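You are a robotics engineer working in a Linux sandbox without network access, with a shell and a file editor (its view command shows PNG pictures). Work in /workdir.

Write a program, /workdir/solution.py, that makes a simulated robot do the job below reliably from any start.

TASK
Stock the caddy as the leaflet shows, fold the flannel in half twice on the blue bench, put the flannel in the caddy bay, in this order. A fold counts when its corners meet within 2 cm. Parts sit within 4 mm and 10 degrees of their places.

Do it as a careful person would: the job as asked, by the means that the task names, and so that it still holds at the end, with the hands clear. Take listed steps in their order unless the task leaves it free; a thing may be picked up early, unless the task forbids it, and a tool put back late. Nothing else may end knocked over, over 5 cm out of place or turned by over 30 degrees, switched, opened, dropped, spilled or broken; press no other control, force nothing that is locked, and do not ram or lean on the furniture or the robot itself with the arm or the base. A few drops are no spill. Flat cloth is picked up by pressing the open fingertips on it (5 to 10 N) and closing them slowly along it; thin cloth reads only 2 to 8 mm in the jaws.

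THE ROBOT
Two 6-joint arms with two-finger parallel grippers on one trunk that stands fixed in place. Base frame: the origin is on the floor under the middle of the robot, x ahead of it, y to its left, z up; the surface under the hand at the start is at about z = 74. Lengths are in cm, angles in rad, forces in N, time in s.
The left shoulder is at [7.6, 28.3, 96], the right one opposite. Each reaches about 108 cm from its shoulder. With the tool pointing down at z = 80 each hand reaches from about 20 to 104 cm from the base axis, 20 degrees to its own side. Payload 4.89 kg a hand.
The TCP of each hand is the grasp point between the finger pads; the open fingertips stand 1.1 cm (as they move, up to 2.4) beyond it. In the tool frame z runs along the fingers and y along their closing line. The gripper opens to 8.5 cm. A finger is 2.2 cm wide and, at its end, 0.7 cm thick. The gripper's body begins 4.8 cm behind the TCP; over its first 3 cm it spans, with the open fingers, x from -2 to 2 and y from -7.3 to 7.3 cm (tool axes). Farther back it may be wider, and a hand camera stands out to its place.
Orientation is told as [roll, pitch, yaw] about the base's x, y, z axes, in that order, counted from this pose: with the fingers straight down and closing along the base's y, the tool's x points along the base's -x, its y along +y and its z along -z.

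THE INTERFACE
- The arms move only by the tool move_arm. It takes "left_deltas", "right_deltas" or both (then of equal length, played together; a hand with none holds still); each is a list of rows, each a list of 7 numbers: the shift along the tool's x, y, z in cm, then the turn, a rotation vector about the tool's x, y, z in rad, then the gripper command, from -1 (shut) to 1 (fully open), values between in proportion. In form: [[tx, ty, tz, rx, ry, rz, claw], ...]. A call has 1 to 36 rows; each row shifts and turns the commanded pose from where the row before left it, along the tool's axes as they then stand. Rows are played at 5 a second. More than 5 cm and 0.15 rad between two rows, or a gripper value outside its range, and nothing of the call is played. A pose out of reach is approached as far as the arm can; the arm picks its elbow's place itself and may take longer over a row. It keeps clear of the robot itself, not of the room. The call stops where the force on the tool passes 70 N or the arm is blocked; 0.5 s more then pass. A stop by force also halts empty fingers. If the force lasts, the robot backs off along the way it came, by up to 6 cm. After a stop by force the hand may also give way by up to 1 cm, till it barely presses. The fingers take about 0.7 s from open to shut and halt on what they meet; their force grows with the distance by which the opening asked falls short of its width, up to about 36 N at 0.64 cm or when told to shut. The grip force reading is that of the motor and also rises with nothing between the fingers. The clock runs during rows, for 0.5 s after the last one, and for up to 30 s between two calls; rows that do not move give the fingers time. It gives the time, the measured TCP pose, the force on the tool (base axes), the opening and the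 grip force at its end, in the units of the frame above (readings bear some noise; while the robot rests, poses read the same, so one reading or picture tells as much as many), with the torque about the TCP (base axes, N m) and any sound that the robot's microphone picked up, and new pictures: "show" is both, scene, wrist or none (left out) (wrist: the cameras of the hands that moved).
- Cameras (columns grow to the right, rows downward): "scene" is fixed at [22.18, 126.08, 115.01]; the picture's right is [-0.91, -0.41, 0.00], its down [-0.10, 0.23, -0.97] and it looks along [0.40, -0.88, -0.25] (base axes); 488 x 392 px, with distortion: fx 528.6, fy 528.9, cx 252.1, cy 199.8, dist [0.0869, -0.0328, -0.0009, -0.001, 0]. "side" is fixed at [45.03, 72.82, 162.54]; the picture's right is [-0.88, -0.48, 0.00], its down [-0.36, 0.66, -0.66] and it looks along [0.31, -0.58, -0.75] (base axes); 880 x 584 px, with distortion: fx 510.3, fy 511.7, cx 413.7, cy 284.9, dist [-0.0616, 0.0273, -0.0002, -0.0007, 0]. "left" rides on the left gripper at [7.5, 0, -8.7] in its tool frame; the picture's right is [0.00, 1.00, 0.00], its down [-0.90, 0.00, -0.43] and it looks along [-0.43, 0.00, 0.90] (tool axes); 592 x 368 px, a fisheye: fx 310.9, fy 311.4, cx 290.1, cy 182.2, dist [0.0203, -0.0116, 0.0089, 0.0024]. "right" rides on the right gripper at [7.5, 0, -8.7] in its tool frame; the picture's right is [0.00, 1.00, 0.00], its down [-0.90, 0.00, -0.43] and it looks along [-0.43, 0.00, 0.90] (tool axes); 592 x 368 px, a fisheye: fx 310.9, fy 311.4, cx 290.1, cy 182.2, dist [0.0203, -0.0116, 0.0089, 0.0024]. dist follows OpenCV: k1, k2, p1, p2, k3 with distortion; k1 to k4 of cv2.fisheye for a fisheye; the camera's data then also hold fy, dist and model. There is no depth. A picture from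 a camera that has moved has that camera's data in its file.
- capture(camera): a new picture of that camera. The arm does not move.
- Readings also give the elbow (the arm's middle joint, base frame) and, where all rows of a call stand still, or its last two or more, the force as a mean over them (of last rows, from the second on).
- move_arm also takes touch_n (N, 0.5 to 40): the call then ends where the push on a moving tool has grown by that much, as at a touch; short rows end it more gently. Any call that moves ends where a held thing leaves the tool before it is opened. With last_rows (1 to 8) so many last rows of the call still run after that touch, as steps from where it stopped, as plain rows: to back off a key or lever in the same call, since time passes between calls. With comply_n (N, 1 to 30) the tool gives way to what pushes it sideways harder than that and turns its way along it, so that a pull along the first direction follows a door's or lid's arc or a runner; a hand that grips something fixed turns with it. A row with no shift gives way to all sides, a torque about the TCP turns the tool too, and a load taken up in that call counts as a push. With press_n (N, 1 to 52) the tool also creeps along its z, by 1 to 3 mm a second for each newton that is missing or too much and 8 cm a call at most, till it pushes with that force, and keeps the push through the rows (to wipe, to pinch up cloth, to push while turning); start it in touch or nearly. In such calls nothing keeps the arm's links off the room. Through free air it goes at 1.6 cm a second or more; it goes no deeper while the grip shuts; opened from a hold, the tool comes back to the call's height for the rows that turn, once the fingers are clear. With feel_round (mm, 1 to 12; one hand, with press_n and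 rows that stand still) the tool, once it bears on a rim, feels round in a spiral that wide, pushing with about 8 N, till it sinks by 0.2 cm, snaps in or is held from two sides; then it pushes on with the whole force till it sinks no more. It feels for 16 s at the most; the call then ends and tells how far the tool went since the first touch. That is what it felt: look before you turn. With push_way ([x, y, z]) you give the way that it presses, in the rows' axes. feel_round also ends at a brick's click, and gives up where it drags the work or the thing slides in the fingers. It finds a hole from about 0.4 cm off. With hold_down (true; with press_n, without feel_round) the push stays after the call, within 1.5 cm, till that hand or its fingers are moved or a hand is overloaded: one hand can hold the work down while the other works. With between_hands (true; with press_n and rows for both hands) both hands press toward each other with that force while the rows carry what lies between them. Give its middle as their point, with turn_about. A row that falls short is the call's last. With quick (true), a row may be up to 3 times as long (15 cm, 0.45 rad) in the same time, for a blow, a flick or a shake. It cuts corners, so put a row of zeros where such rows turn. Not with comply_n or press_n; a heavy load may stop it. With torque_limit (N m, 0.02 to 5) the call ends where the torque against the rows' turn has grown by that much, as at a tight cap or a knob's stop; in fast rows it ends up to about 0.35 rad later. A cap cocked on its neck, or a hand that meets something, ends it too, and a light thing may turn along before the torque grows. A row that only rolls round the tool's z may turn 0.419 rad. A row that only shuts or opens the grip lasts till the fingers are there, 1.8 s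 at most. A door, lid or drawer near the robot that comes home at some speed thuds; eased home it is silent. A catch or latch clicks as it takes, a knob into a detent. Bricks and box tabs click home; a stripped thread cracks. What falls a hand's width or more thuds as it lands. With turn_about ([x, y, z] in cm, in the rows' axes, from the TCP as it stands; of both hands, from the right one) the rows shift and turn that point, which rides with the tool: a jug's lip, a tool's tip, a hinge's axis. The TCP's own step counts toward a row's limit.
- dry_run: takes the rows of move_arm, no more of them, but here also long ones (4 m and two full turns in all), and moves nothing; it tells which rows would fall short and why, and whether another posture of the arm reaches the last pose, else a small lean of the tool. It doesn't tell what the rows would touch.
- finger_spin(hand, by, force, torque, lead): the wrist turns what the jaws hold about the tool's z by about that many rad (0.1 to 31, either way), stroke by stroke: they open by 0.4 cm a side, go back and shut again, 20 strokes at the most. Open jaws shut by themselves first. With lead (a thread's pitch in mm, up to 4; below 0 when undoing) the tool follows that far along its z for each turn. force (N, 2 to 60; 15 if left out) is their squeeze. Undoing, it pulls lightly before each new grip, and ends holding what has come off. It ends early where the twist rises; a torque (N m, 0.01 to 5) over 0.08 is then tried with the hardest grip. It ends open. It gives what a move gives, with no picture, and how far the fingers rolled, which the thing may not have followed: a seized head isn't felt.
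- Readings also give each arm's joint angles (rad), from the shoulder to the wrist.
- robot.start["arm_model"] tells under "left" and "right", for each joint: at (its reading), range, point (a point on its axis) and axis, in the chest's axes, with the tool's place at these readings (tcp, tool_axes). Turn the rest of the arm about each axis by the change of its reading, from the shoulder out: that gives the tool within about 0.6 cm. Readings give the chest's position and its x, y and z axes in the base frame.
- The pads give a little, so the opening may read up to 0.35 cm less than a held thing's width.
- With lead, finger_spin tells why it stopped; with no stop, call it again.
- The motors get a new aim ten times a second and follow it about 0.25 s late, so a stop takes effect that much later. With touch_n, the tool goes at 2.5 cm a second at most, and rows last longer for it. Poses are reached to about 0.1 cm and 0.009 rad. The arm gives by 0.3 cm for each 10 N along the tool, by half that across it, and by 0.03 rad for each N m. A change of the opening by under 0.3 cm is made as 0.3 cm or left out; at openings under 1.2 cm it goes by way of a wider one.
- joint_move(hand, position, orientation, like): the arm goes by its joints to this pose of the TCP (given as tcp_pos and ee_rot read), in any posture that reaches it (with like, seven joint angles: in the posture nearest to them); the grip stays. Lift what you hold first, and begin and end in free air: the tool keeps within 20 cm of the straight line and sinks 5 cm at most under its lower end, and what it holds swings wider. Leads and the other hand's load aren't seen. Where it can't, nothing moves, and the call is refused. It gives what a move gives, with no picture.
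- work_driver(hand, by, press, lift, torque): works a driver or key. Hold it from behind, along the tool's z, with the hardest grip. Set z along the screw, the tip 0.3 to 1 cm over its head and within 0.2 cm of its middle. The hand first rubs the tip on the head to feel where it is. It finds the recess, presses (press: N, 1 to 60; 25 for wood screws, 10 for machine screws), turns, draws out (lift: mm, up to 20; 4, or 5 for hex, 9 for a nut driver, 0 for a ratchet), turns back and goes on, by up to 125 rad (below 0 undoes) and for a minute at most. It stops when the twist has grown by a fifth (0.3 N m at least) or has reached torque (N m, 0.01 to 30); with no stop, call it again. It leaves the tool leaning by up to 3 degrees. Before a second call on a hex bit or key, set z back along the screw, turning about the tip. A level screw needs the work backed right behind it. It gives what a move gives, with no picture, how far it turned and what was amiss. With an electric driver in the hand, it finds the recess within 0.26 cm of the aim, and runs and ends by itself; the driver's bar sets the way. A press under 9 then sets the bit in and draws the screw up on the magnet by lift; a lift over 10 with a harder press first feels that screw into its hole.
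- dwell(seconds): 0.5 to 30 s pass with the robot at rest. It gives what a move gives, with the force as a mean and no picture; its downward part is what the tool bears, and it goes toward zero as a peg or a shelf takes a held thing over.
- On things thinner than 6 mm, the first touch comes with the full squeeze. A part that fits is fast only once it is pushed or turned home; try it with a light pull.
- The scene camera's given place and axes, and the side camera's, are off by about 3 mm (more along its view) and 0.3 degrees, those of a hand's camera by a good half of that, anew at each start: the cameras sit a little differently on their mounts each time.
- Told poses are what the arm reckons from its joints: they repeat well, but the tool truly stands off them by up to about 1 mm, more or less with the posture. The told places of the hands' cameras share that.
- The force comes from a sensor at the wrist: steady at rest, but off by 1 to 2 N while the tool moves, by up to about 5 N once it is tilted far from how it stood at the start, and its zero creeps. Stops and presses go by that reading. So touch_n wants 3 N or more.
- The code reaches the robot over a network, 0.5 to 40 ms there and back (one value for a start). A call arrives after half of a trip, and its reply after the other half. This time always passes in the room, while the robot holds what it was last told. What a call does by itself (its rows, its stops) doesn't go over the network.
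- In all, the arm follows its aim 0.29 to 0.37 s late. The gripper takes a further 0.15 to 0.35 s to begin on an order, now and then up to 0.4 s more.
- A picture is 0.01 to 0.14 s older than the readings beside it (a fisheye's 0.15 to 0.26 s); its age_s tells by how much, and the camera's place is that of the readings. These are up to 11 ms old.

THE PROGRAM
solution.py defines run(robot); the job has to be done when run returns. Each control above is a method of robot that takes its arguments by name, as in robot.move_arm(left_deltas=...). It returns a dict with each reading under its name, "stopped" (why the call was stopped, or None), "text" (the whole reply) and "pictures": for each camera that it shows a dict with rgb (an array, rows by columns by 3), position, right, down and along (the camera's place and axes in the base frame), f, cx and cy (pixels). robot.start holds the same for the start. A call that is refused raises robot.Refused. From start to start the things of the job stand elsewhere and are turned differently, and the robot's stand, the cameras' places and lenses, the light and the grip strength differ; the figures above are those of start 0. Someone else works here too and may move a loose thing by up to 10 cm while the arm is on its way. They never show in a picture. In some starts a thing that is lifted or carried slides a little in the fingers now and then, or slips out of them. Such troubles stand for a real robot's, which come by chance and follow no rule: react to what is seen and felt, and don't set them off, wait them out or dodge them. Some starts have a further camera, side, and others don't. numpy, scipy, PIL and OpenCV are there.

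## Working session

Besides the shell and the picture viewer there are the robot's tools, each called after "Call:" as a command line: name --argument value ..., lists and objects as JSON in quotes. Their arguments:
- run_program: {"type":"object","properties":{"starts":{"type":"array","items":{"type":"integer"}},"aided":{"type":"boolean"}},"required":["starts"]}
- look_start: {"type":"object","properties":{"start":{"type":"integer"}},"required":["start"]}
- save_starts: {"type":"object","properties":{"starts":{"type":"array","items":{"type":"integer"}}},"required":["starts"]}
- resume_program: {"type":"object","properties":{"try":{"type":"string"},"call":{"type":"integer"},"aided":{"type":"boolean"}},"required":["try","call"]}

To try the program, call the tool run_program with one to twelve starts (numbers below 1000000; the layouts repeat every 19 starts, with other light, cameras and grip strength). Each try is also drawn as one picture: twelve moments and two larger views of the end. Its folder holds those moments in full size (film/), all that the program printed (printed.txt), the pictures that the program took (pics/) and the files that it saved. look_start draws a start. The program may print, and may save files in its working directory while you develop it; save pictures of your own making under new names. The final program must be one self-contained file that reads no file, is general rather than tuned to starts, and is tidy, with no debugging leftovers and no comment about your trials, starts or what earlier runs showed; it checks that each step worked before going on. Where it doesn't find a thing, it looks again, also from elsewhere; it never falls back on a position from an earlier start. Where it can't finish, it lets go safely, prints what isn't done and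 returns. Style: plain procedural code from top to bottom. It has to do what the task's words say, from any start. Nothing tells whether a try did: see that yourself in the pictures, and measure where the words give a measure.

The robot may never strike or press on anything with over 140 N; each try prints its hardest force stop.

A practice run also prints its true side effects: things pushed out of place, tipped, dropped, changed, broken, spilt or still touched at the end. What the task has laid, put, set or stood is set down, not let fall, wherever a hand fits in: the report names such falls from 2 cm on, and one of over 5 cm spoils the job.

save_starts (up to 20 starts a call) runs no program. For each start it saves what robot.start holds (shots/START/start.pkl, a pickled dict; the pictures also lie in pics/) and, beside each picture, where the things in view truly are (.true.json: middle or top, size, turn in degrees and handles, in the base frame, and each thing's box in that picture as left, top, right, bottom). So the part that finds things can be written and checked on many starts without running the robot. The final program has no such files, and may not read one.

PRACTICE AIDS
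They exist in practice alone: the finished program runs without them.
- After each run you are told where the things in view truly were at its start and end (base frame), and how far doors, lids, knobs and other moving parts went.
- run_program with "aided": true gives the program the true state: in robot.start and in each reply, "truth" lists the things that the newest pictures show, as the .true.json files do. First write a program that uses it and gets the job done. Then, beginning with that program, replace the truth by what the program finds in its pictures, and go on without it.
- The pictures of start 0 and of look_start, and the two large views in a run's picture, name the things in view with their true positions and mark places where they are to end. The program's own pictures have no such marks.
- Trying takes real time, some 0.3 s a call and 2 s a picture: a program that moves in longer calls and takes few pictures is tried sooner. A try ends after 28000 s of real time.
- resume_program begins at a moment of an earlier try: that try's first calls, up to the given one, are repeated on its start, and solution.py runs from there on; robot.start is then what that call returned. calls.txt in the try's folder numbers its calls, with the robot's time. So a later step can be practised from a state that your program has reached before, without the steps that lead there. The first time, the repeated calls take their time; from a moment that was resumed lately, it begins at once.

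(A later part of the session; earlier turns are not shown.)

```bash
cd /workdir; cat src/c_parts.py src/d_stock.py
```

```text
# ---------------------------------------------------------------- finding the parts

def rings(*levels):
    return np.array([[*radius * heading(angle), z] for radius, z in levels
                     for angle in np.linspace(0, 2 * math.pi, 24, endpoint=False)])


def slab(length, width, low, high, bevel=0.0):
    sizes = np.array([length, width, high - low]) / 2
    cuts = [sizes - bevel * (1 - axis) for axis in np.eye(3)]
    return np.vstack([box_points(*[(-half, half) for half in cut]) for cut in cuts]) + UP * (low + high) / 2


# Ranges of log red/green, log blue/green and log brightness, relative to the bench.
COLOURS = {"gold": ((0.2, 0.56), (-3.0, -0.75), (-1.2, 2.0)), "label": ((0.12, 0.6), (-0.48, -0.15), (-2.5, 0.7)),
           "wood": ((0.24, 0.46), (-0.6, -0.33), (-1.6, 0.5)), "bristle": ((0.13, 0.4), (-0.39, -0.15), (-3.0, -0.3)),
           "rubber": ((0.17, 0.33), (-0.6, -0.39), (-0.9, 1.2)), "white": ((0.11, 0.27), (-0.35, -0.17), (-0.2, 1.3)),
           "red": ((0.62, 2.0), (-0.56, -0.05), (-1.8, 0.3)), "flannel": ((0.56, 1.3), (-2.5, -0.68), (-3.0, 1.0))}
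HANDLE = ("wood", rings((0.75, -2.95), (0.75, 1.45)))
HEAD = rings((1.2, 1.45), (1.2, 2.45), (0.7, 2.95))
UPRIGHT = np.eye(3)
UPSIDE_DOWN = spin([math.pi, 0, 0])
ON_SIDE = spin([math.pi / 2, 0, 0])
ON_END = spin([0, math.pi / 2, 0])
LYING = spin([0, math.pi / 2 - 0.1, 0])

# Convex pieces about the middle of the upright part, the telling colour first, and the ways that it can rest.
PARTS = {
    "jar": ([("gold", rings((2.2, 1.2), (2.2, 2.3))), ("label", rings((2.15, -2.3), (2.15, 1.2)))],
            [UPRIGHT, ON_END, UPSIDE_DOWN]),
    "brush": ([("bristle", slab(8.2, 2.3, -0.2, 1.9, 0.1)), ("wood", slab(9.0, 2.6, -1.9, -0.2, 0.25))],
              [UPRIGHT, ON_SIDE, UPSIDE_DOWN, ON_END]),
    "eraser": ([("rubber", slab(4.8, 2.0, -1.7, 1.7, 0.05))], [UPRIGHT, ON_SIDE, ON_END]),
    "white dauber": ([("white", HEAD), HANDLE], [UPRIGHT, LYING]),
    "red dauber": ([("red", HEAD), HANDLE], [UPRIGHT, LYING])}
ROUND = ("jar", "white dauber", "red dauber")


def coloured(view, name):
    ranges = zip((view["red"], view["blue"], view["light"]), COLOURS[name])
    return np.all([(low < value) & (value < high) for value, (low, high) in ranges], 0) & view["seen"]


def clouds_of(name, middle, axes):
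    return [middle + points @ axes.T for _, points in PARTS[name][0]]


def half_height(name, axes):
    """From the part's middle down to its lowest point."""
    return -np.vstack(clouds_of(name, 0, axes))[:, 2].min()


def evidence_for(view, name):
    """Images of what is not bench, of the part's telling colour, and of where each of the two can be trusted."""
    if name not in view:
        warm = view["colour"][..., 0] - view["colour"][..., 2]
        solid = np.clip(warm / np.maximum(cv2.dilate(warm, disc(3)), 0.3 * np.exp(view["light"]) + 0.05), 0, 1)
        solid[view["red"] - view["blue"] > 0.6] = np.maximum(solid, 0.6)[view["red"] - view["blue"] > 0.6]
        own = [coloured(view, colour) for colour, _ in PARTS[name][0]]
        foreign = ((solid > 0.6) & ~np.any(own, 0)).astype(np.uint8)
        foreign = cv2.dilate(cv2.morphologyEx(foreign, cv2.MORPH_OPEN, disc(2)), disc(2)) > 0
        view[name] = (solid, cv2.GaussianBlur(own[0].astype(np.float32), (0, 0), 1), view["seen"] & ~foreign, view["seen"])
    return view[name]


def coverage(view, cloud, pixels, softness):
    corners = cv2.convexHull(project(view, cloud).astype(np.float32))[:, 0]
    sides = np.roll(corners, -1, 0) - corners
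    normals = sides[:, ::-1] * [1, -1] / (np.linalg.norm(sides, axis=1, keepdims=True) + 1e-6)
    beyond = (pixels @ normals.T - (corners * normals).sum(1)).max(1)
    return 0.5 - 0.5 * np.tanh(beyond / softness)


def fit_part(view, name, pose_of, values, prior=None, rounds=2, steps=8):
    """Tunes the values behind pose_of(values) = (middle, axes) to the picture. Gives them and the match, up to 1."""
    solid, telling, trusted, seen = evidence_for(view, name)

    def drawn(trial):
        clouds = clouds_of(name, *pose_of(trial))
        covers = [coverage(view, cloud, pixels, 0.9 + 0.4 * stride) for cloud in clouds]
        nearest = np.argmin([np.linalg.norm(cloud.mean(0) - view["position"]) for cloud in clouds])
        return np.max(covers, 0), covers[0] * (1 - covers[nearest]) if nearest else covers[0]

    def misfit(trial):
        whole, key = drawn(trial)
        errors = np.r_[(whole - solid[cells]) * trusted[cells], 0.4 * (key - telling[cells]) * seen[cells]]
        return errors if prior is None else np.r_[errors, prior(trial)]

    values = np.array(values, float)
    for _ in range(rounds):
        near = hull_mask(view, clouds_of(name, *pose_of(values)), 10)
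        stride = 1 + int(math.sqrt(near.sum() / 2500))
        cells = tuple(stride * index for index in np.nonzero(near[::stride, ::stride]))
        pixels = np.stack(cells[::-1], 1).astype(np.float32)
        if len(pixels) < 50:
            return values, 0.0
        for _ in range(steps):
            errors = misfit(values)
            slopes = np.array([(misfit(values + nudge) - errors) / 0.01 for nudge in 0.01 * np.eye(len(values))])
            change = np.linalg.solve(slopes @ slopes.T + np.eye(len(values)), -slopes @ errors)
            values += np.clip(change, -0.5, 0.5)
            if np.abs(change).max() < 0.005:
                break
    whole, key = drawn(values)
    rim = ndimage.binary_dilation(hull_mask(view, clouds_of(name, *pose_of(values))), iterations=6)[cells] * seen[cells]
    shape = np.abs(whole - solid[cells]) * trusted[cells] + whole * ~trusted[cells]
    wrong = (shape * rim).sum() / (whole.sum() + 1) + 0.5 * (np.abs(key - telling[cells]) * rim).sum() / (key.sum() + 0.2 * whole.sum() + 1)
    return values, 1 - wrong - 0.5 * (whole * ~seen[cells]).sum() / (whole.sum() + 1)


def fit_resting(view, name, rest, xy, yaw, **options):
    height = BENCH_Z + half_height(name, rest)

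    def pose_of(values):
        return at_height(values, height), spin(values[2] / 3 * UP) @ rest

    values, match = fit_part(view, name, pose_of, [*xy, 3 * yaw], prior=lambda trial: [trial[2] - 3 * yaw], **options)
    middle, axes = pose_of(values)
    return {"name": name, "middle": middle, "axes": axes, "rest": rest, "yaw": values[2] / 3, "match": match}


def patches(view, colour, allowed):
    """The middle pixels of the part-sized patches of this colour within the map `allowed`."""
    labels, _ = ndimage.label(cv2.morphologyEx(coloured(view, colour).astype(np.uint8), cv2.MORPH_OPEN, disc(1)))
    for label, box in enumerate(ndimage.find_objects(labels), 1):
        pixels = np.argwhere(labels[box] == label)[:, ::-1] + [box[1].start, box[0].start]
        place = on_level(view, pixels.mean(0), BENCH_Z + 3)
        area = len(pixels) * (np.linalg.norm(place - view["position"]) / view["focal"][0]) ** 2
        if 1.2 < area < 50 and map_value(allowed, place[None])[0] > 0.5:
            yield pixels.mean(0)


def spot_part(view, name, allowed):
    """The best match of the part resting on the bench within the map `allowed`, or None."""
    pieces, rests = PARTS[name]
    guesses = []
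    for rest in rests:
        colour, cloud = pieces[-1] if rest is UPSIDE_DOWN else pieces[0]
        key = rest @ cloud.mean(0)
        turns = 1 if name in ROUND and abs(rest[2, 2]) > 0.9 else 6 if name == "eraser" or abs(rest[2, 2]) > 0.9 else 12
        for pixel in patches(view, colour, allowed):
            seat = on_level(view, pixel, BENCH_Z + half_height(name, rest) + key[2])
            guesses += [fit_resting(view, name, rest, (seat - spin(yaw * UP) @ key)[:2], yaw, rounds=1, steps=0)
                        for yaw in np.arange(turns) * math.pi / 6]
    guesses.sort(key=lambda part: -part["match"])
    short = [part for rest in rests for part in [guess for guess in guesses if guess["rest"] is rest][:3]]
    fits = [fit_resting(view, name, part["rest"], part["middle"][:2], part["yaw"]) for part in short]
    best = max(fits, key=lambda part: part["match"] + 0.04 * (part["rest"] is UPRIGHT), default=None)
    return best if best and best["match"] > 0.0 else None


# ---------------------------------------------------------------- looking round

def survey():
    """Pictures of the whole bench from both hands. Keeps the maps of its top and of its bare part."""
    views = []
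    for x, y, z in ((56.0, 27.0, 126.0), (72.0, 21.0, 120.0)):
        travel({hand: route(hand, *camera_pose([x, y * SIDE[hand], z]), BENCH_Z + 16, OPEN) for hand in HANDS}, step=4.8, rest=1)
        views += [look(hand) for hand in HANDS]
    state["bare"] = bare_bench(views)
    state["top"] = filled_hull(largest(state["bare"]))
    if state["top"].sum() * CELL ** 2 < 2000:
        raise Trouble("the blue bench is not in sight")
    return views


def view_from_above(hand, xy, distance, yaw=None):
    """A picture with the fingers pointing at this place on the bench from that far."""
    away = outward(hand, xy)
    for lean in (0.0, 0.15, 0.3, 0.45, 0.6, 0.75):
        axes = tool_axes(bearing(away) if yaw is None else yaw, lean * away)
        position = at_height(xy, BENCH_Z) - distance * axes[:, 2]
        if spare_reach(hand, position, axes) > 1:
            travel({hand: route(hand, position, axes, min(position[2], BENCH_Z + 16), OPEN)}, step=4.8, rest=1)
            return look(hand)
    raise Trouble("a place on the bench is out of reach")


def hand_for(xy, swap):
    """The right hand where it reaches well, since it serves the caddy; with `swap` the other one, if it reaches."""
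    spare = {hand: spare_reach(hand, at_height(xy, BENCH_Z + 14), tool_axes()) for hand in HANDS}
    hand = "right" if spare["right"] > min(2.0, spare["left"]) and xy[1] < 25.0 else "left"
    return OTHER[hand] if swap and spare[OTHER[hand]] > 0 and SIDE[hand] * xy[1] < 30.0 else hand


def measure_caddy(views, empty):
    """Finds the caddy by its empty pockets. While all are empty, they also calibrate the right camera."""
    caddy = spot_caddy(views)
    if caddy is None:
        raise Trouble("the caddy is not in sight")
    park("left")
    close = []
    for turn, height in ((-1.3, 9.0), (0.0, 19.0), (0.0, 9.0), (1.55, 9.0)):
        yaw = wrap(caddy[2] + turn)
        position = from_caddy(caddy, (-11.5, 0.0)) + at_height(2.5 * heading(yaw), height)
        if spare_reach("right", position, tool_axes(yaw)) > 0:
            travel({"right": route("right", position, tool_axes(yaw), position[2], OPEN)}, step=4.8, rest=3)
            close.append(look("right"))
    if not close:
        raise Trouble("the caddy is out of reach")
    caddy = fit_caddy(close, caddy, empty, spans=(1.0, 0.6))[0]
    caddy, mount, agreeing = fit_caddy(close, caddy, empty, calibrate=len(empty) == len(POCKETS))
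    log("caddy", caddy, mount * [1, 1, 1, 57, 57, 57], agreeing, state["T"].get("caddy bay"))  #DEV
    if agreeing < 0.25 * len(rim_points(empty)[0]):
        raise Trouble("the caddy's pockets are not clear in the pictures")
    state["caddy"], state["mount"]["right"] = caddy, mount
    note_things(state["bare"])


def caddy_map(margin):
    local = (MAP_XY - state["caddy"][:2]) @ np.array([heading(state["caddy"][2]), across(heading(state["caddy"][2]))]).T
    return (np.abs(local) < CADDY_SIZE / 2 + margin).all(-1)


def part_on_bench(view, name):
    return spot_part(view, name, (state["inside"] > -2.0) & ~caddy_map(-1.0))


def spot_parts(views, names):
    """Notes where the pictures show these parts on the bench."""
    for name in names:
        found = [part for part in (part_on_bench(view, name) for view in views) if part]
        state["spotted"][name] = [part["middle"][:2] for part in sorted(found, key=lambda part: -part["match"])]
        log("spotted", name, [(p["middle"], round(p["match"], 2)) for p in found])  #DEV


def find_part(name, swap):
    """Looks closely at the part where it was last seen, else seeks it anew. Gives the hand, the part and the picture."""
    for _ in range(3):
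        for _ in range(8):
            if not state["spotted"][name]:
                break
            xy = state["spotted"][name].pop(0)
            hand = hand_for(xy, swap)
            park(OTHER[hand])
            view = view_from_above(hand, xy, 16.0)
            part = part_on_bench(view, name)
            log("close", name, part and (part["middle"], round(part["match"], 2), part["rest"][2]))  #DEV
            if part and part["match"] > 0.4:
                state["spotted"][name] = [part["middle"][:2]]
                if np.linalg.norm(part["middle"][:2] - xy) < 3:
                    return hand, part, view
        spot_parts(survey(), [name])
        note_things(state["bare"])
    raise Trouble(f"the {name} is not in sight")


# ---------------------------------------------------------------- handling the parts

# How far below the top the fingertips take an upright part, and the widths that the jaws meet along its x, y and z.
GRIPS = {"jar": (2.0, (4.4, 4.4, None)), "brush": (1.1, (None, 2.4, 3.8)), "eraser": (1.2, (4.8, 2.0, None)),
         "white dauber": (2.0, (2.4, 2.4, None)), "red dauber": (2.0, (2.4, 2.4, None))}
CARRY = 8.0
TALLEST = 6.5
POCKET_DEPTH = 1.85


def clearance(view, part, points):
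    """The least room round these points, from what the picture shows besides the part and the bench."""
    key = ("room", part["name"])
    if key not in view:
        pixels = np.stack(np.mgrid[:view["rgb"].shape[0], :view["rgb"].shape[1]][::-1], -1)
        beyond = map_value(depth_inside(state["top"]), on_level(view, pixels, BENCH_Z)) < 0.7
        free = view["bench"] | beyond | ~view["seen"] | hull_mask(view, clouds_of(part["name"], part["middle"], part["axes"]), 5)
        free = cv2.morphologyEx(free.astype(np.uint8), cv2.MORPH_CLOSE, disc(2)) > 0
        view[key] = ndimage.distance_transform_edt(free) - ndimage.distance_transform_edt(~free)
    room = sample(view[key], project(view, points), 50.0)
    return (room * np.linalg.norm(points - view["position"], axis=1) / view["focal"][0]).min()


def turns_to_go(name, axes):
    """How many quarter turns in the jaws it takes to stand the part upright."""
    rise = abs(axes[2, 2]) if name == "eraser" else axes[2, 2]
    return 0 if rise > 0.9 else 2 if rise < -0.9 or (name == "brush" and abs(axes[2, 1]) > 0.9) else 1


def upright_grips(hand, part):
    """Ways to take an upright part from above: the tool's axes, the fingertips' place, the width, and how the part is to rest next."""
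    depth, (lengthwise, crosswise, _) = GRIPS[part["name"]]
    tips = part["middle"] + UP * (half_height(part["name"], UPRIGHT) - depth)
    if part["name"] in ROUND:
        ways = [(yaw, crosswise, True) for yaw in np.radians(np.arange(-120, 121, 15))]
    else:
        ways = [(wrap(part["yaw"] + turn), crosswise, lengthwise is None) for turn in (0, math.pi)]
        ways += [(wrap(part["yaw"] + turn), lengthwise, True) for turn in (-math.pi / 2, math.pi / 2) if lengthwise]
    for yaw, width, fits in ways:
        along = heading(yaw) * np.sign(heading(yaw) @ outward(hand, tips))
        for lean, aside in itertools.product((0.0, 0.15, 0.3, 0.45), (0.0, -2.0, 2.0) if width < 3 and part["name"] not in ROUND else (0.0,)):
            final = fits and hand == "right" and lean == aside == 0
            yield {"axes": tool_axes(yaw, lean * along), "tips": tips + at_height(aside * along, 0.0), "width": width,
                   "next": None if final else UPRIGHT, "merit": (1.2 if final else 0.5 * fits * (width < 3)) - 3 * lean - 0.3 * abs(aside)}


def lying_grips(hand, part):
    """Ways to take a fallen part: aslant, to give it a quarter turn toward upright, or from above, only to bring it into the open."""
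    name, axes = part["name"], part["axes"]
    for index, width in enumerate(GRIPS[name][1]):
        for hinge in (axes[:, index], -axes[:, index]) if width and abs(axes[2, index]) < 0.05 else ():
            turned = spin(hinge * math.pi / 2) @ axes
            if turns_to_go(name, turned) >= turns_to_go(name, axes):
                continue
            top = np.cross(UP, hinge)
            if name in ROUND:
                point = part["middle"] + (axes[:, 2] if turned[2, 2] > 0.9 else UP) * (half_height(name, UPRIGHT) - 1.0)
            else:
                point = part["middle"] + UP * min(half_height(name, axes) - 1.1, 3.0) + top * min(half_height(name, turned) - 0.8, 3.0)
            ways = [(0.6, 1, True), (0.95, -1, True), *itertools.product((0.0, -0.2, 0.2, -0.4, 0.4), (1, -1), (False,))]
            for slant, facing, turning in ways:
                tool = tool_axes(bearing(-facing * top), -slant * top[:2])
                depth = min(0.8, (point[2] - BENCH_Z - 0.25 - 1.1 * math.sin(abs(slant))) / math.cos(slant))
                crowding = overlap(arm_balls(hand, point - (2.2 - depth) * tool[:, 2], tool)[:-6], TALLEST) if turning else 0.0
                if depth > 0.2 * (name in ROUND):
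                    yield {"axes": tool, "tips": point + depth * tool[:, 2], "width": width, "merit": 2.3 * turning - abs(slant) - 2 * crowding,
                           "next": (UPRIGHT if turned[2, 2] > 0.9 else turned) if turning else axes}


def choose_grip(hand, part, view):
    """The grip in reach that has the most merit and room for the fingers."""
    best = (-math.inf, None)
    for grip in (upright_grips if part["rest"] is UPRIGHT else lying_grips)(hand, part):
        axes, width = grip["axes"], grip["width"]
        position = grip["tips"] - axes[:, 2] * tip_length(width)
        if min(spare_reach(hand, position + UP * rise, axes) for rise in (0, CARRY)) < 0.3:
            continue
        for spare in (2.0, 1.2):
            half = (width + spare) / 2
            fingers = box_points((-1.1, 0, 1.1), (-half - 0.9, -half, half, half + 0.9), (2.3, 1.0))
            room = min(clearance(view, part, position + fingers @ axes.T), 0.5)
            score = grip["merit"] + 3 * room + 0.2 * spare - 0.15 * abs(yaw_and_lean(axes)[0] - 0.2)
            if score > best[0]:
                best = (score, {**grip, "spare": spare})
    if best[1] is None:
        raise Trouble(f"the {part['name']} is out of reach")
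    log("grip", round(best[0], 2), np.r_[yaw_and_lean(best[1]["axes"])], best[1]["tips"], best[1]["width"], best[1]["spare"], best[1]["next"] is None or best[1]["next"][2])  #DEV
    return best[1]


def pick_part(hand, part, grip):
    """Takes the part and lifts it. Gives how it sits in the hand."""
    name, axes, width, spare = part["name"], grip["axes"], grip["width"], grip["spare"]
    depth = part["middle"][2] + half_height(name, part["axes"]) - grip["tips"][2]
    above = grip["tips"] - axes[:, 2] * tip_length(width) + UP * (depth + 3.5)
    travel({hand: route(hand, above, axes, BENCH_Z + 14, OPEN)}, rest=2)
    seen = fit_resting(look(hand), name, part["rest"], part["middle"][:2], part["yaw"], rounds=3)
    log("pregrasp", name, seen["middle"], round(seen["yaw"], 3), round(seen["match"], 2), "first", part["middle"], round(part["yaw"], 3))  #DEV
    if seen["match"] < 0.3 or np.linalg.norm(seen["middle"] - part["middle"]) > 1.0:
        raise Trouble(f"the {name} is not where it was")
    any_yaw = name in ROUND and abs(part["axes"][2, 2]) > 0.9
    turn = spin(UP * (0.0 if any_yaw else seen["yaw"] - part["yaw"]))
    axes = turn @ axes
    position = seen["middle"] + turn @ (grip["tips"] - part["middle"]) - axes[:, 2] * tip_length(width)
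    move(hand, position + UP * (depth + 1.5), axes, width + spare, rest=1)
    if not move(hand, position, axes, step=0.5, touch_n=6.0):
        raise Trouble(f"the fingers met something beside the {name}")
    settle(hand, position, axes)
    play({hand: [(*state["pose"][hand], opened) for opened in (width + spare / 2, width + 0.1, width - 0.4, 0.0, 0.0)]})
    held = {"name": name, "width": opening(hand), "middle": axes.T @ (seen["middle"] - place_of(hand)) * [1, 0, 1],
            "axes": axes.T @ turn @ part["axes"]}
    if abs(opening(hand) - width + 0.1) > 0.5:
        move(hand, width=width + spare, rest=2)
        raise Trouble(f"the grip on the {name} failed")
    look(hand)  #DEV
    move(hand, position + UP * CARRY, step=2.5, rest=1)
    check_held(hand, held)
    log("held", held["width"], held["middle"])  #DEV
    return held


def carrying_pose(held, foot, part_axes):
    """The tool's pose that rests the held part on the point `foot`, turned as given."""
    axes = part_axes @ held["axes"].T
    return foot + UP * half_height(held["name"], part_axes) - axes @ held["middle"], axes


def check_held(hand, held):
    if abs(opening(hand) - held["width"]) > 0.5:
        state["spotted"][held["name"]] = [place_of(hand)[:2]]
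        raise Trouble(f"the {held['name']} slipped out of the fingers")


def let_go(hand, held, spare):
    position, axes = state["pose"][hand]
    play({hand: [(position, axes, held["width"] + share * spare) for share in (0.5, 1.0, 1.0)]})
    move(hand, position + UP * 4.0, step=1.2)


def free_spot():
    """A bare place on the bench that both hands reach."""
    room = np.minimum(np.minimum(state["room"], state["inside"]), 10.0)
    far = np.max([np.linalg.norm(MAP_XY - shoulder(hand)[:2], axis=-1) for hand in HANDS], 0)
    score = room - 0.05 * far - 5 * np.maximum(far - 87, 0)
    return MAP_XY[np.unravel_index(score.argmax(), score.shape)]


def set_down(hand, held, rest):
    """Rests the held part in the open, turned so that it is easy to take again."""
    name, xy, options = held["name"], free_spot(), []
    for yaw in np.radians(np.arange(0, 360, 15)):
        part_axes = spin(yaw * UP) @ rest
        position, axes = carrying_pose(held, at_height(xy, BENCH_Z), part_axes)
        if min(spare_reach(hand, position + UP * rise, axes) for rise in (0, CARRY)) > 0.5:
            part = {"name": name, "middle": at_height(xy, BENCH_Z + half_height(name, rest)), "axes": part_axes}
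            merits = [grip["merit"] for grip in lying_grips("right", part) if spare_reach("right", grip["tips"], grip["axes"]) > 3.0]
            options.append((max(merits, default=0.0) - 2 * overlap(arm_balls(hand, position, axes)[:-6], TALLEST)
                            - 0.2 * abs(yaw_and_lean(axes)[0] - yaw_of(hand)) - 0.2 * abs(yaw_and_lean(axes)[0]), position, axes))
    if not options:
        raise Trouble(f"there is no place in reach for the {name}")
    _, position, axes = max(options, key=lambda option: option[0])
    state["spotted"][name] = [xy]
    height = max(position[2] + CARRY, place_of(hand)[2])
    travel({hand: [(at_height(place_of(hand), height),), (at_height(position, height), axes), (position + UP * 1.5,)]}, step=3.0, rest=1)
    check_held(hand, held)
    look(hand)  #DEV
    move(hand, position - UP * 0.6, axes, step=0.25, touch_n=3.0)
    log("set down at", xy, place_of(hand) - position, np.r_[yaw_and_lean(axes)], round(_, 2))  #DEV
    let_go(hand, held, 2.0)


def insert(held, empty):
    """Sets the held part into its pocket, feeling round for it where it does not sink in at once."""
    name, caddy = held["name"], state["caddy"]
    askew = bearing((DOWN @ held["axes"])[:, 0])
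    turn = 0.0 if name in ROUND else wrap(math.pi / 2 - askew - 0.1, math.pi) + 0.1
    if abs(turn) > 1 and yaw_of("right") < caddy[2]:
        turn -= math.pi
    position, axes = carrying_pose(held, from_caddy(caddy, POCKETS[name][0]), spin((caddy[2] + turn + askew) * UP))
    watch = position + at_height(4.5 * heading(caddy[2] + turn), 5.5)
    travel({"right": [(at_height(watch, max(watch[2], place_of("right")[2])), axes), (watch,)]}, step=3.0, rest=3)
    check_held("right", held)
    view = look("right")
    view["seen"] &= ~hull_mask(view, clouds_of(name, place_of("right") + axes @ held["middle"], axes @ held["axes"]), 12)
    caddy, _, agreeing = fit_caddy([view], caddy, empty)
    log("caddy again", caddy - state["caddy"], agreeing)  #DEV
    if agreeing < 15:
        state["caddy lost"] = True
        raise Trouble("the caddy is not where it was")
    foot = from_caddy(caddy, POCKETS[name][0])
    position, axes = carrying_pose(held, foot, spin((caddy[2] + turn + askew) * UP))
    travel({"right": [(position + UP * 5.5, axes), (position + UP * 1.2,)]}, step=2.0, rest=1)
    look("right")  #DEV
    offsets = [np.zeros(2)] + [radius * heading(caddy[2] + turn + sixth * math.pi / 3) for radius in (0.16, 0.32) for sixth in (0, 3, 1, -1, 2, -2)]
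    start = 0.4
    for offset in offsets:
        aim = position + at_height(offset, 0.0)
        if not move("right", aim + UP * start, axes, step=0.4, touch_n=6.0):
            start = place_of("right")[2] - position[2] + 0.4
        settle("right", aim + UP * start, axes)
        check_held("right", held)
        move("right", aim - UP * 2.4, axes, step=0.2, touch_n=4.0)
        sunk = position[2] - place_of("right")[2]
        log("insert", name, offset, "sunk", round(sunk, 2))  #DEV
        check_held("right", held)
        if sunk > 1.3:
            let_go("right", held, 0.9)
            return foot
        if sunk > 0.6:
            break
        start = max(start, 0.4 - sunk)
        move("right", aim + UP * start, step=0.5)
    raise Trouble(f"the {name} does not go into its pocket")


def press_home(name, foot):
    """Feels with the shut fingertips for the part's top, and presses it down where it stands proud."""
    top = foot + UP * (2 * half_height(name, UPRIGHT) - POCKET_DEPTH + tip_length(0.0))
    travel({"right": [(top + UP * 2.5, None, 0.0)]}, rest=3)
    for force in (4.0, 15.0):
        move("right", top - UP * 0.8, step=0.3, touch_n=force)
        proud = place_of("right")[2] - top[2]
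        log("proud", name, round(proud, 2))  #DEV
        move("right", top + UP * 2.5, step=1.5)
        if proud < 0.2:
            break
    if abs(proud) > 0.3:
        raise Trouble(f"the {name} does not sit in its pocket")


def stock(name, empty):
    """Brings one part into its pocket, by way of the open bench where it has to be stood up or taken afresh."""
    failures = 0
    for _ in range(14):
        hand, held = "right", None
        try:
            if state.pop("caddy lost", False):
                measure_caddy(survey(), empty)
            hand, part, view = find_part(name, swap=failures % 2 == 1 and failures > 1)
            grip = choose_grip(hand, part, view)
            held = pick_part(hand, part, grip)
            if grip["next"] is None:
                press_home(name, insert(held, empty))
                return
            set_down(hand, held, grip["next"])
            failures = 0
        except Trouble as trouble:
            log("TROUBLE", trouble); look(hand); state["robot"].capture(camera="scene"); state["calls"] += 1  #DEV
            failures += 1
            move(hand, at_height(place_of(hand), max(place_of(hand)[2], BENCH_Z + 14)), step=2.0)
            if held and state["asked"][hand] == 0 and abs(opening(hand) - held["width"]) < 0.5:
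                set_down(hand, held, part["axes"])
            if failures > 5 or "sight" in str(trouble):
                raise
    raise Trouble(f"the {name} is not in the caddy")


def stock_caddy():
    views = survey()
    names = list(PARTS)
    measure_caddy(views, names)
    state["spotted"] = {}
    spot_parts(views, names)
    for index, name in enumerate(names):
        stock(name, names[index:])
```

```bash
cd /workdir; cat src/e_flannel.py src/f_handle.py
```

```text
# ---------------------------------------------------------------- seeing the flannel

SHORT_SIDE, LONG_SIDE = 29.4, 33.0
STRIDE = 0.1
INSET = 4.0


def flannel_mask(view):
    """The flannel's pixels beside the caddy, whose wood looks like the flannel's sheen."""
    warm = view["colour"][..., 0] - view["colour"][..., 2]
    level = np.maximum(cv2.dilate(warm, disc(4)), 0.5 * np.exp(view["light"]))
    solid = (warm > 0.45 * level) | (view["red"] - view["blue"] > 0.9)
    orange = cv2.morphologyEx(coloured(view, "flannel").astype(np.uint8), cv2.MORPH_OPEN, disc(2)) > 0
    wood = hull_mask(view, caddy_clouds(), 2) | ((view["red"] < 0.45) & (view["light"] > 0.1))
    pale = cv2.morphologyEx(((view["red"] > 0.46) & (view["blue"] < -0.25) & ~wood).astype(np.uint8), cv2.MORPH_OPEN, disc(2))
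    labels, count = ndimage.label(solid & (cv2.dilate(pale | orange, disc(5)) > 0) & view["seen"] & ~wood)
    votes = np.bincount(labels[orange & (view["red"] > 0.62)], minlength=count + 1) * (np.arange(count + 1) > 0)
    return ndimage.binary_fill_holes(labels == votes.argmax()) & (votes.max() > 60)


def flannel_outline(views):
    """Evenly spaced points round the flannel, anticlockwise, and whether bare bench is seen beside each."""
    masks = [flannel_mask(view) for view in views]
    spots = np.vstack([on_level(view, np.argwhere(mask)[::9, ::-1], BENCH_Z) for view, mask in zip(views, masks)])
    if len(spots) < 30:
        raise Trouble("the flannel is not in sight")
    origin = np.median(spots, 0) - [35.0, 35.0, -0.1]
    cells = origin + STRIDE * np.stack([*np.mgrid[:700, :700], np.zeros((700, 700))], -1)
    cloth, bare = False, False
    for view, mask in zip(views, masks):
        pixels = project(view, cells)
        share = sample(cv2.GaussianBlur(mask.astype(np.float32), (0, 0), 0.7), pixels)
        blue = cv2.dilate(((view["red"] - view["blue"] < 0.25) & (view["light"] > -0.9) & view["seen"]).astype(np.uint8), disc(3))
        clear = cv2.erode(view["seen"].astype(np.uint8), disc(4), borderValue=0)
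        cloth, bare = cloth | (share > 0.5), bare | ((share <= 0.5) & (sample(blue & clear, pixels) > 0.5))
    sheet = largest((cv2.morphologyEx(cloth.astype(np.uint8), cv2.MORPH_CLOSE, disc(10)) > 0) & ~bare).astype(np.uint8)
    if sheet.sum() * STRIDE ** 2 < 10:
        raise Trouble("the flannel is not in sight")
    border = max(cv2.findContours(sheet, cv2.RETR_EXTERNAL, cv2.CHAIN_APPROX_NONE)[0], key=len)[:, 0]
    if cv2.contourArea(border, True) > 0:
        border = border[::-1]
    real = sample(cv2.dilate(bare.astype(np.uint8), disc(2)), border)
    points = origin[:2] + STRIDE * ndimage.gaussian_filter1d(border[:, ::-1].astype(float), 1.5, axis=0, mode="wrap")
    run = np.r_[0, np.cumsum(np.linalg.norm(np.diff(points, axis=0), axis=1))]
    even = np.arange(0, run[-1], STRIDE)
    return np.stack([np.interp(even, run, axis) for axis in points.T], 1), np.interp(even, run, real) > 0.99


def fit_line(points):
    """A point on the line, its direction from the first point to the last, and the scatter about it."""
    middle = points.mean(0)
    _, sizes, directions = np.linalg.svd(points - middle, full_matrices=False)
    return middle, directions[0] * np.sign(directions[0] @ (points[-1] - points[0])), sizes[1] / math.sqrt(len(points))


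def straight_run(points, real, index, way, skip):
    """The line that the outline follows from `skip` points past the index on, and for how long."""
    cells = (index + way * np.arange(skip, 300)) % len(points)
    line, length = fit_line(points[cells[:20]]), 20
    for end in range(25, len(cells), 5):
        longer = fit_line(points[cells[:end]])
        stray = abs((points[cells[end]] - longer[0]) @ across(longer[1]))
        if longer[2] > 0.06 + 0.0012 * end or stray > 0.25 + 0.003 * end or not real[cells[end]]:
            break
        line, length = longer if end <= 70 else line, end
    return (*line, (skip + length) * STRIDE, real[cells[:20]].mean())


def corner_at(points, real, index, skip):
    """The corner that two straight runs make round this point, or None."""
    first, out, rough, length, seen = straight_run(points, real, index, 1, skip)
    second, home, other_rough, other_length, other_seen = straight_run(points, real, index, -1, skip)
    angle = wrap(bearing(home) - bearing(out))
    if not 0.6 < angle < 2.3 or min(seen, other_seen) < 0.7 or not real[index]:
        return None
    apex = first + out * np.linalg.solve(np.array([out, -home]).T, second - first)[0]
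    inward = unit(out + home)
    blunt = ((points[(index + np.arange(-20, 21)) % len(points)] - apex) @ inward).min()
    score = (0.1 * min(length, 8) + 0.1 * min(other_length, 8) - 2.0 * abs(angle - math.pi / 2)
             - 0.6 * abs(blunt - 0.25) - 3.0 * (rough + other_rough) - 0.01 * (skip - 8))
    return {"apex": apex, "tip": apex + (blunt - 0.2) * inward, "inward": inward, "arms": (out, home),
            "lengths": (length, other_length), "angle": angle, "blunt": blunt, "score": score}


def find_corners(points, real):
    """Places where the outline looks like a corner of the sheet, the likeliest first."""
    back, ahead = points - np.roll(points, 25, 0), np.roll(points, -25, 0) - points
    turn = wrap(np.arctan2(ahead[:, 1], ahead[:, 0]) - np.arctan2(back[:, 1], back[:, 0]))
    corners = []
    for index in np.nonzero((turn == ndimage.maximum_filter1d(turn, 41, mode="wrap")) & (turn > 0.7))[0]:
        fits = [corner for corner in (corner_at(points, real, index, skip) for skip in (8, 22)) if corner]
        corners += sorted(fits, key=lambda corner: -corner["score"])[:1]
    return sorted(corners, key=lambda corner: -corner["score"])


def inward_ways(points):
    """The way into the cloth at each point of the outline."""
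    along = np.roll(points, -10, 0) - np.roll(points, 10, 0)
    return along[:, ::-1] * [-1, 1] / (np.linalg.norm(along, axis=1, keepdims=True) + 1e-9)


def find_edges(points, real):
    """Edges of the sheet that the outline follows from a corner on.

    Each has a spot (xy, way inward) beside the corner and one as far along as it shows, and how far these are from the corners.
    """
    inward = inward_ways(points)
    corners = [corner for corner in find_corners(points, real) if corner["score"] > -0.4 and abs(corner["angle"] - math.pi / 2) < 0.4]
    edges = []
    for corner, index in ((corner, index) for corner in corners for index in (0, 1)):
        arm = corner["arms"][index]
        normal = across(arm) * (1 - 2 * index)
        run, off = (points - corner["apex"]) @ arm, (points - corner["apex"]) @ normal
        follows = real & (np.abs(off) < 0.7 + 0.08 * run) & (inward @ normal > 0.85) & (run < LONG_SIDE + 1)
        steady = ndimage.uniform_filter1d(follows.astype(float), 25, mode="wrap") > 0.9
        if not (steady & (np.abs(run - INSET) < 1.0)).any():
            continue
        covered = np.histogram(run[follows], np.arange(0.0, LONG_SIDE + 2))[0] > 4
        shown = max((np.arange(1, len(covered) + 1) * covered)[np.cumsum(covered) > 0.75 * np.arange(len(covered))], default=0)
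        gaps = [(other, other["apex"] - corner["apex"]) for other in corners]
        ends = [other for other, gap in gaps if SHORT_SIDE - 2.5 < np.linalg.norm(gap) < min(LONG_SIDE + 1, shown + INSET)
                and min(unit(gap) @ arm, -unit(gap) @ other["arms"][1 - index]) > 0.97]
        aims = [corner["apex"] + INSET * arm, corner["apex"] + min(shown - 1.3, max(SHORT_SIDE - INSET, shown - INSET + 0.5)) * arm]
        if ends:
            aims[1] = ends[0]["apex"] + INSET * ends[0]["arms"][1 - index]
        picks = [np.argmin(np.linalg.norm(points - aim, axis=1) + 100 * ~steady) for aim in aims]
        insets = [np.linalg.norm(points[pick] - end["apex"]) for pick, end in zip(picks, [corner] + ends)]
        whole = len(insets) == 2 and max(insets) < INSET + 1.5
        edges.append({"spots": [(points[pick], unit(inward[pick] + normal)) for pick in picks], "insets": insets, "whole": whole,
                      "span": np.linalg.norm(points[picks[0]] - points[picks[1]]),
                      "score": min(end["score"] for end in [corner] + (ends[:1] if whole else []))})
    return edges


def note_room(views):
    """Maps the things on the bench other than the flannel."""
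    cloth = np.any([to_map(view, flannel_mask(view)) > 0.5 for view in views], 0)
    free = bare_bench(views) | (cv2.dilate(cloth.astype(np.uint8), disc(2)) > 0)
    sightings = np.sum([to_map(view, cv2.erode(view["seen"].astype(np.uint8), disc(3), borderValue=0)) > 0.5 for view in views], 0)
    state["free"] = free | (state.get("free", sightings == 0) & (sightings < 2))
    note_things(state["free"])


def find_flannel():
    views = survey()
    note_room(views)
    state["flannel"] = flannel_outline(views)[0].mean(0)


def find_front():
    """Looks down on the bench's near edge. Keeps a point on it and the angle from there onto the bench."""
    x = MAP_XY[state["top"]][:, 0].min() + 4.0
    travel({hand: route(hand, *camera_pose([x, 16.0 * SIDE[hand], BENCH_Z + 36.0], 0.0, -0.25 * AHEAD), BENCH_Z + 16, OPEN) for hand in HANDS},
           step=4.8, rest=2)
    points = np.zeros((0, 2))
    for view in map(look, HANDS):
        blue, other = (to_map(view, mask) > 0.5 for mask in (view["bench"], view["seen"] & ~view["bench"] & ~flannel_mask(view)))
        step = blue[4:] & blue[2:-2] & other[1:-3] & other[:-4] & (np.abs(state["inside"][2:-2]) < 2.5)
        points = np.vstack([points, MAP_XY[2:-2][step] - CELL / 2 * AHEAD])
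    points = points[(np.abs(points[:, 1]) < 40) & (points[:, 0] < x + 1)]
    if len(points) < 80:
        raise Trouble("the bench's near edge is not in sight")
    offset, slope = least_squares(lambda line: line[0] + line[1] * points[:, 1] - points[:, 0], [np.median(points[:, 0]), 0.0],
                                  loss="cauchy", f_scale=0.2).x
    state["front"] = offset * AHEAD, -math.atan(slope)
    log("front", len(points), state["front"])  #DEV


def overhang(xy):
    """How far this place is beyond the bench's near edge."""
    point, angle = state["front"]
    return (point - xy) @ heading(angle)


def watching_pose(hand, xy, distance):
    """A pose that has this place in the middle of the picture's free part."""
    for lean in np.arange(0.0, 1.0, 0.05):
        axes = tool_axes(0.0, lean * outward(hand, xy))
        position = at_height(xy, BENCH_Z) - distance * axes @ unit([-0.3, 0.0, 1.0]) - axes @ CAMERA_AT
        if spare_reach(hand, position, axes) > 1.5:
            return position, axes
    raise Trouble("a place on the bench is out of reach")


def overview():
    """The flannel's outline as both hands see it from above."""
    for _ in range(3):
        xy = state["flannel"]
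        goals = {hand: watching_pose(hand, [xy[0], np.clip(xy[1] + 11 * SIDE[hand], *sorted((-10 * SIDE[hand], 50 * SIDE[hand])))], 45.0)
                 for hand in HANDS}
        travel({hand: [(*goals[hand], OPEN)] for hand in HANDS}, step=4.8, rest=2)
        views = [look(hand) for hand in HANDS]
        try:
            points, real = flannel_outline(views)
        except Trouble:
            views = survey()
            points, real = flannel_outline(views)
        state["flannel"] = (points.min(0) + points.max(0)) / 2
        if np.linalg.norm(state["flannel"] - xy) < 7:
            break
    note_room(views)
    ft("overview")  #DEV
    return points, real
# ---------------------------------------------------------------- handling the flannel

TIP = 2.4
NIP = 3.6
LIP = 0.75
LAYER = 0.11


def tip_of(hand):
    return place_of(hand) + TIP * axes_of(hand)[:, 2]


def holds(hand):
    return state["asked"][hand] == 0 and opening(hand) > 0.045


def standing(xy, height, yaw, lean):
    axes = tool_axes(yaw, lean)
    return at_height(xy, BENCH_Z + height) - TIP * axes[:, 2], axes


def tip_pose(hand, xy, height, yaw, tilt):
    """The pose that has the fingertips there, tilted as asked, and leaning outward no more than the arm needs; or None."""
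    away = outward(hand, xy)
    plane = bearing(away) + 0.17 * SIDE[hand]
    yaw = min(max(yaw, plane - 2.55, -3.0), plane + 2.55, 3.0)
    for lean in np.arange(0.0, 1.4, 0.03):
        if lean and np.linalg.norm(tilt + lean * away) > max(min(0.62 + 0.03 * height, 1.1), np.linalg.norm(tilt)):
            break
        pose = standing(xy, height, yaw, tilt + lean * away)
        if spare_reach(hand, *pose) > 1.5:
            return pose
    return None


def tip_poses(points, slack=20):
    """Poses for (xy, height, yaw, tilt) of one hand or both.

    Two hands lean apart as far as they must to keep clear. What is out of reach is drawn nearer as a whole, by `slack` at most.
    """
    middle = np.mean([point[0][:2] for point in points.values()], 0)
    for short in range(slack + 1):
        for apart in np.arange(0.0, 0.65, 0.05):
            poses = {hand: tip_pose(hand, xy[:2] - short * unit(middle), height, yaw, tilt + apart * unit(middle - xy[:2]))
                     for hand, (xy, height, yaw, tilt) in points.items()}
            if not all(poses.values()):
                break
            if len(poses) == 1 or gap_between(*(arm_balls(hand, *pose) for hand, pose in poses.items())) > 1.5:
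                if short: log("SHORT", short, points)  #DEV
                return poses
    raise Trouble("the hands cannot reach that far")


def guide(ways, **options):
    """Takes the fingertips through lists of (xy, height over the bench, yaw, tilt)."""
    stages = [tip_poses(dict(zip(ways, points))) for points in zip(*ways.values())]
    return travel({hand: [stage[hand] for stage in stages] for hand in ways}, **options)


def carry(ways, step=2.5, rest=1):
    """Guides the fingertips, and checks that the flannel came along."""
    arrived = guide(ways, step=step, rest=rest)
    if not all(holds(hand) for hand in ways):
        raise Trouble("the flannel slipped out of the fingers")
    if not arrived:
        raise Trouble("an arm was stopped while it carried the flannel")


def pinch_choices(hand, xy, inward, yaw_wish, turns, slope):
    """(cost, pose) for the ways to stand both fingertips round this place, closing along `inward` but for a turn."""
    choices = []
    for turn in turns:
        for flip in (-math.pi / 2, math.pi / 2):
            yaw = wrap(bearing(inward) + flip + turn)
            for lean in np.arange(-0.56, 0.57, 0.07):
                position, axes = standing(xy, 0.0, yaw, lean * heading(yaw) + slope * inward)
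                if abs(yaw) < 2.9 and abs(yaw - yaw_wish) < 3.7 and spare_reach(hand, position + 3 * UP, axes) > 0.7:
                    choices.append((abs(turn) + abs(lean) + 2 * lean ** 2 + 0.1 * abs(yaw - yaw_wish), (position, axes)))
    return sorted(choices, key=lambda choice: choice[0])


def plan_pinch(spots, yaw_wishes, nip=NIP, layers=1, turns=(0.0,)):
    """The cheapest way to pinch the flannel's edge at (xy, way inward) with one hand or both, as (cost, poses).

    One fingertip comes down on the bench just outside the edge, the other on the cloth.
    """
    tips = np.array([xy - LIP * inward for xy, inward in spots.values()])
    room = np.minimum(map_value(state["room"], tips), 3.0 * map_value(state["inside"], tips))
    crowding = 0.4 * np.maximum(5.0 - room, 0).sum() if room.min() > 1.2 else math.inf
    choices = {hand: pinch_choices(hand, xy + (nip / 2 - LIP) * inward, inward, yaw_wishes[hand], turns, layers * LAYER / nip)[:40]
               for hand, (xy, inward) in spots.items()}
    if len(spots) == 1:
        return next(((cost + crowding, {hand: pose}) for hand in spots for cost, pose in choices[hand]), (math.inf, None))
    left, right = ([(cost, pose, arm_balls(hand, *pose)) for cost, pose in choices[hand]] for hand in HANDS)
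    for first, second in sorted(((first, second) for first in left for second in right), key=lambda pair: pair[0][0] + pair[1][0]):
        if gap_between(first[2], second[2]) > 1.5:
            return first[0] + second[0] + crowding, {"left": first[1], "right": second[1]}
    return math.inf, None


def pinch(poses, width, press):
    """Presses the open fingertips on the cloth and closes them slowly. Gives the hands that caught none of it."""
    for hand, (position, axes) in poses.items():
        move(hand, position - 0.6 * UP, axes, step=0.3, touch_n=3.0)
    hs = {h: round(place_of(h)[2] - poses[h][0][2], 2) for h in poses}  #DEV
    widths = [width, width, *np.arange(width, 0.8, -0.35), 0.0, 0.0]
    play({hand: [(*state["pose"][hand], opened) for opened in widths] for hand in poses}, press_n=press)
    for h in poses: log("PINCH", h, tip_of(h)[:2], width, "h", hs[h], "w", opening(h), state["reply"][h + "_grip_force"], "ypl", np.r_[yaw_and_lean(axes_of(h))])  #DEV
    return [hand for hand in poses if not holds(hand)]


def come_over(poses, width, height):
    """Brings the open hands, each from its own side, to `height` above these poses."""
    aside = 7.0 * (len(poses) - 1) * np.array([0, 1, 0])
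    first = tip_poses({hand: (position + TIP * axes[:, 2] + SIDE[hand] * aside, height + 7.0, *yaw_and_lean(axes))
                       for hand, (position, axes) in poses.items()})
    if not travel({hand: [(*first[hand], width), (position + height * UP, axes)] for hand, (position, axes) in poses.items()}, step=3.5, rest=2):
        raise Trouble("an arm was stopped on its way to the flannel")


def edge_shift(hand, xy, inward):
    """Looks how far inward of this place the flannel's edge really is."""
    points, real = flannel_outline([look(hand)])
    depth, aside = (points - xy) @ inward, (points - xy) @ across(inward)
    near = real & (np.abs(depth) < 2.0) & (np.abs(aside) < 1.2)
    if near.sum() < 8:
        raise Trouble("the flannel is not where it was")
    log("edge shift", hand, depth[near].min().round(2), np.median(depth[near]).round(2))  #DEV
    return np.percentile(depth[near], 20)


def take(spots, poses, nip=NIP, press=7.0):
    """Pinches the flannel's edge with each of these hands, a second time harder where the first catches nothing."""
    if poses is None:
        raise Trouble("the flannel is out of reach")
    state.update({("inward", hand): bearing(inward) for hand, (_, inward) in spots.items()})
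    come_over(poses, nip, 6.5)
    poses = {hand: (position + at_height(edge_shift(hand, *spots[hand]) * spots[hand][1], 0.0), axes) for hand, (position, axes) in poses.items()}
    travel({hand: [(position + 2.5 * UP,)] for hand, (position, _) in poses.items()}, step=1.5)
    missed = pinch(poses, nip, press)
    if missed:
        travel({hand: [(place_of(hand) + 1.5 * UP,), (None, None, nip + 1.0)] for hand in missed}, step=1.5, rest=2)
        missed = pinch({hand: poses[hand] for hand in missed}, nip + 1.0, press + 3.0)
    if missed:
        raise Trouble("the fingers did not catch the flannel")


def withdraw(*hands):
    """Draws the fingers back along their length, then up and apart."""
    travel({hand: [(place_of(hand) - 3.0 * axes_of(hand)[:, 2] + UP,)] for hand in hands}, step=1.8)
    aside = 6.0 * (len(hands) - 1)
    guide({hand: [(tip_of(hand)[:2] + aside * SIDE[hand] * LEFT, 13.0, yaw_of(hand), 0.0)] for hand in hands}, step=2.5)


def release(*hands):
    travel({hand: [(None, None, 1.4), (place_of(hand) + 0.4 * UP, None, 2.8)] for hand in hands}, rest=3)
    withdraw(*hands)


def strip(way, runs, half_widths):
    """Points that cover a shape which lies along `way` and has these half widths."""
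    return np.array([run * way + side * across(way) for run in np.linspace(runs[0], runs[-1], 2 + int((runs[-1] - runs[0]) / 2))
                     for side in np.linspace(-1, 1, 11) * np.interp(run, runs, half_widths)])


def hold_of(hands, xy, angle):
    """How the hands hold an edge whose middle is at xy and whose cloth lies toward `angle`: (offset aside, yaw against it)."""
    return {hand: ((tip_of(hand)[:2] - xy) @ across(heading(angle)), yaw_of(hand) - angle) for hand in hands}


def held_at(hold, xy, height, angle, tilt):
    """Where the fingertips are with the held edge's middle at xy, the cloth toward `angle` and the tips tilted that way."""
    return {hand: (xy + aside * across(heading(angle)), height, angle + yaw, tilt * heading(angle)) for hand, (aside, yaw) in hold.items()}


def strain(hold, stages):
    """How far the hands must lean from the tilt asked, and how near they come to things, at the worst of these stages."""
    worst = 0.0
    for stage in stages:
        points = held_at(hold, *stage)
        try:
            poses = tip_poses(points, slack=0)
        except Trouble:
            return math.inf
        for hand, pose in poses.items():
            lean = np.linalg.norm(yaw_and_lean(pose[1])[1] - points[hand][3])
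            worst = max(worst, lean / (1.0 + 0.1 * stage[1]) + 0.5 * overlap(arm_balls(hand, *pose), 3.0))
    return worst


def swing(hold, stages, **options):
    """Carries the held edge through stages of (xy of its middle, height, angle of the way into the cloth, tilt)."""
    points = [held_at(hold, *stage) for stage in stages]
    carry({hand: [point[hand] for point in points] for hand in hold}, **options)
    state.update({("inward", hand): stages[-1][2] for hand in hold})


def hang(hold, start, angle, goal, new_angle, height, tilt=0.0):
    """Lifts the held edge until the cloth hangs free, turns it and brings it to `goal`."""
    peeled = start + 0.3 * min(height, 22.0) * heading(angle)
    stages = [(start + 1.5 * heading(angle), 5.0, angle, 0.0), (peeled, min(height, 22.0), angle, 0.0)]
    stages += [(peeled + share * (goal - peeled), height + 2.0, angle + share * (new_angle - angle), share * tilt) for share in (0.25, 0.5, 0.75, 1.0)]
    swing(hold, stages + [(goal, height, new_angle, tilt)], rest=4)
    ft("hang", True)  #DEV


def best_place(options, shape, stages, margin):
    """Where to lay down what hangs from the hands: near the bench's middle, `margin` clear of things and within easy reach.

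    The options are (merit, hold, angle now, angle in which the cloth is to trail), the shape is a strip's runs, half widths and
    offset to the first hand's side, and the stages are (run, height, tilt). Gives the hands' end and the best option.
    """
    places = MAP_XY[::4, ::4].reshape(-1, 2)
    places = places[map_value(state["inside"], places, -9.0) > 0]
    home = state["front"][0] + 15.0 * AHEAD
    plans = [(-math.inf, None, None)]
    for option in options:
        merit, hold, _, angle = option
        way = heading(angle)
        footprint = strip(way, *shape[:2]) + shape[2] * np.sign(next(iter(hold.values()))[0]) * across(way)
        room = map_value(state["room"], places[:, None] + footprint, 9.0).min(1)
        inside = map_value(state["inside"], places[:, None] + footprint, -9.0).min(1)
        scores = merit + np.minimum(room, margin) + 2 * np.minimum(inside, 2.0) - 0.1 * np.linalg.norm(places + footprint.mean(0) - home, axis=1)
        for _ in range(25):
            score, end = scores.max(), places[scores.argmax()]
            if score < max(plan[0] for plan in plans):
                break
            plans.append((score - 4.0 * strain(hold, [(end + run * way, height, angle, tilt) for run, height, tilt in stages]), end, option))
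            plans[-1] += (room[scores.argmax()], inside[scores.argmax()], (score - plans[-1][0]) / 4)  #DEV
            scores[np.linalg.norm(places - end, axis=1) < 3.0] = -math.inf
    plan = max(plans, key=lambda plan: plan[0])
    if plan[1] is None:
        raise Trouble("there is no place in reach to lay the flannel")
    log("place", plan[1], "angle %.2f room %.1f inside %.1f strain %.2f" % (plan[2][3], *plan[3:]), len(plans)); plan = plan[:3]  #DEV
    return plan[1:]


def lay_down(start, options, shape, margin, tilt):
    """Hangs the flannel from the hands and drags it down onto the bench at the best place. Gives the way that it trails."""
    free = shape[0][-1]
    stages = [(free + 5.5, free + 5.0, 0.0), (0.55 * free + 4.0, 0.55 * free, tilt / 3), (3.0, 2.2, tilt), (0.0, 1.2, tilt)]
    end, (_, hold, angle, new_angle) = best_place(options, shape, stages, margin)
    way = heading(new_angle)
    state["flannel"] = end + free / 2 * way
    hang(hold, start, angle, end + stages[0][0] * way, new_angle, free + 3.0)
    swing(hold, [(end + run * way, height, new_angle, tilt) for run, height, tilt in stages[1:]], step=0.8 + free / 22)
    return way
```

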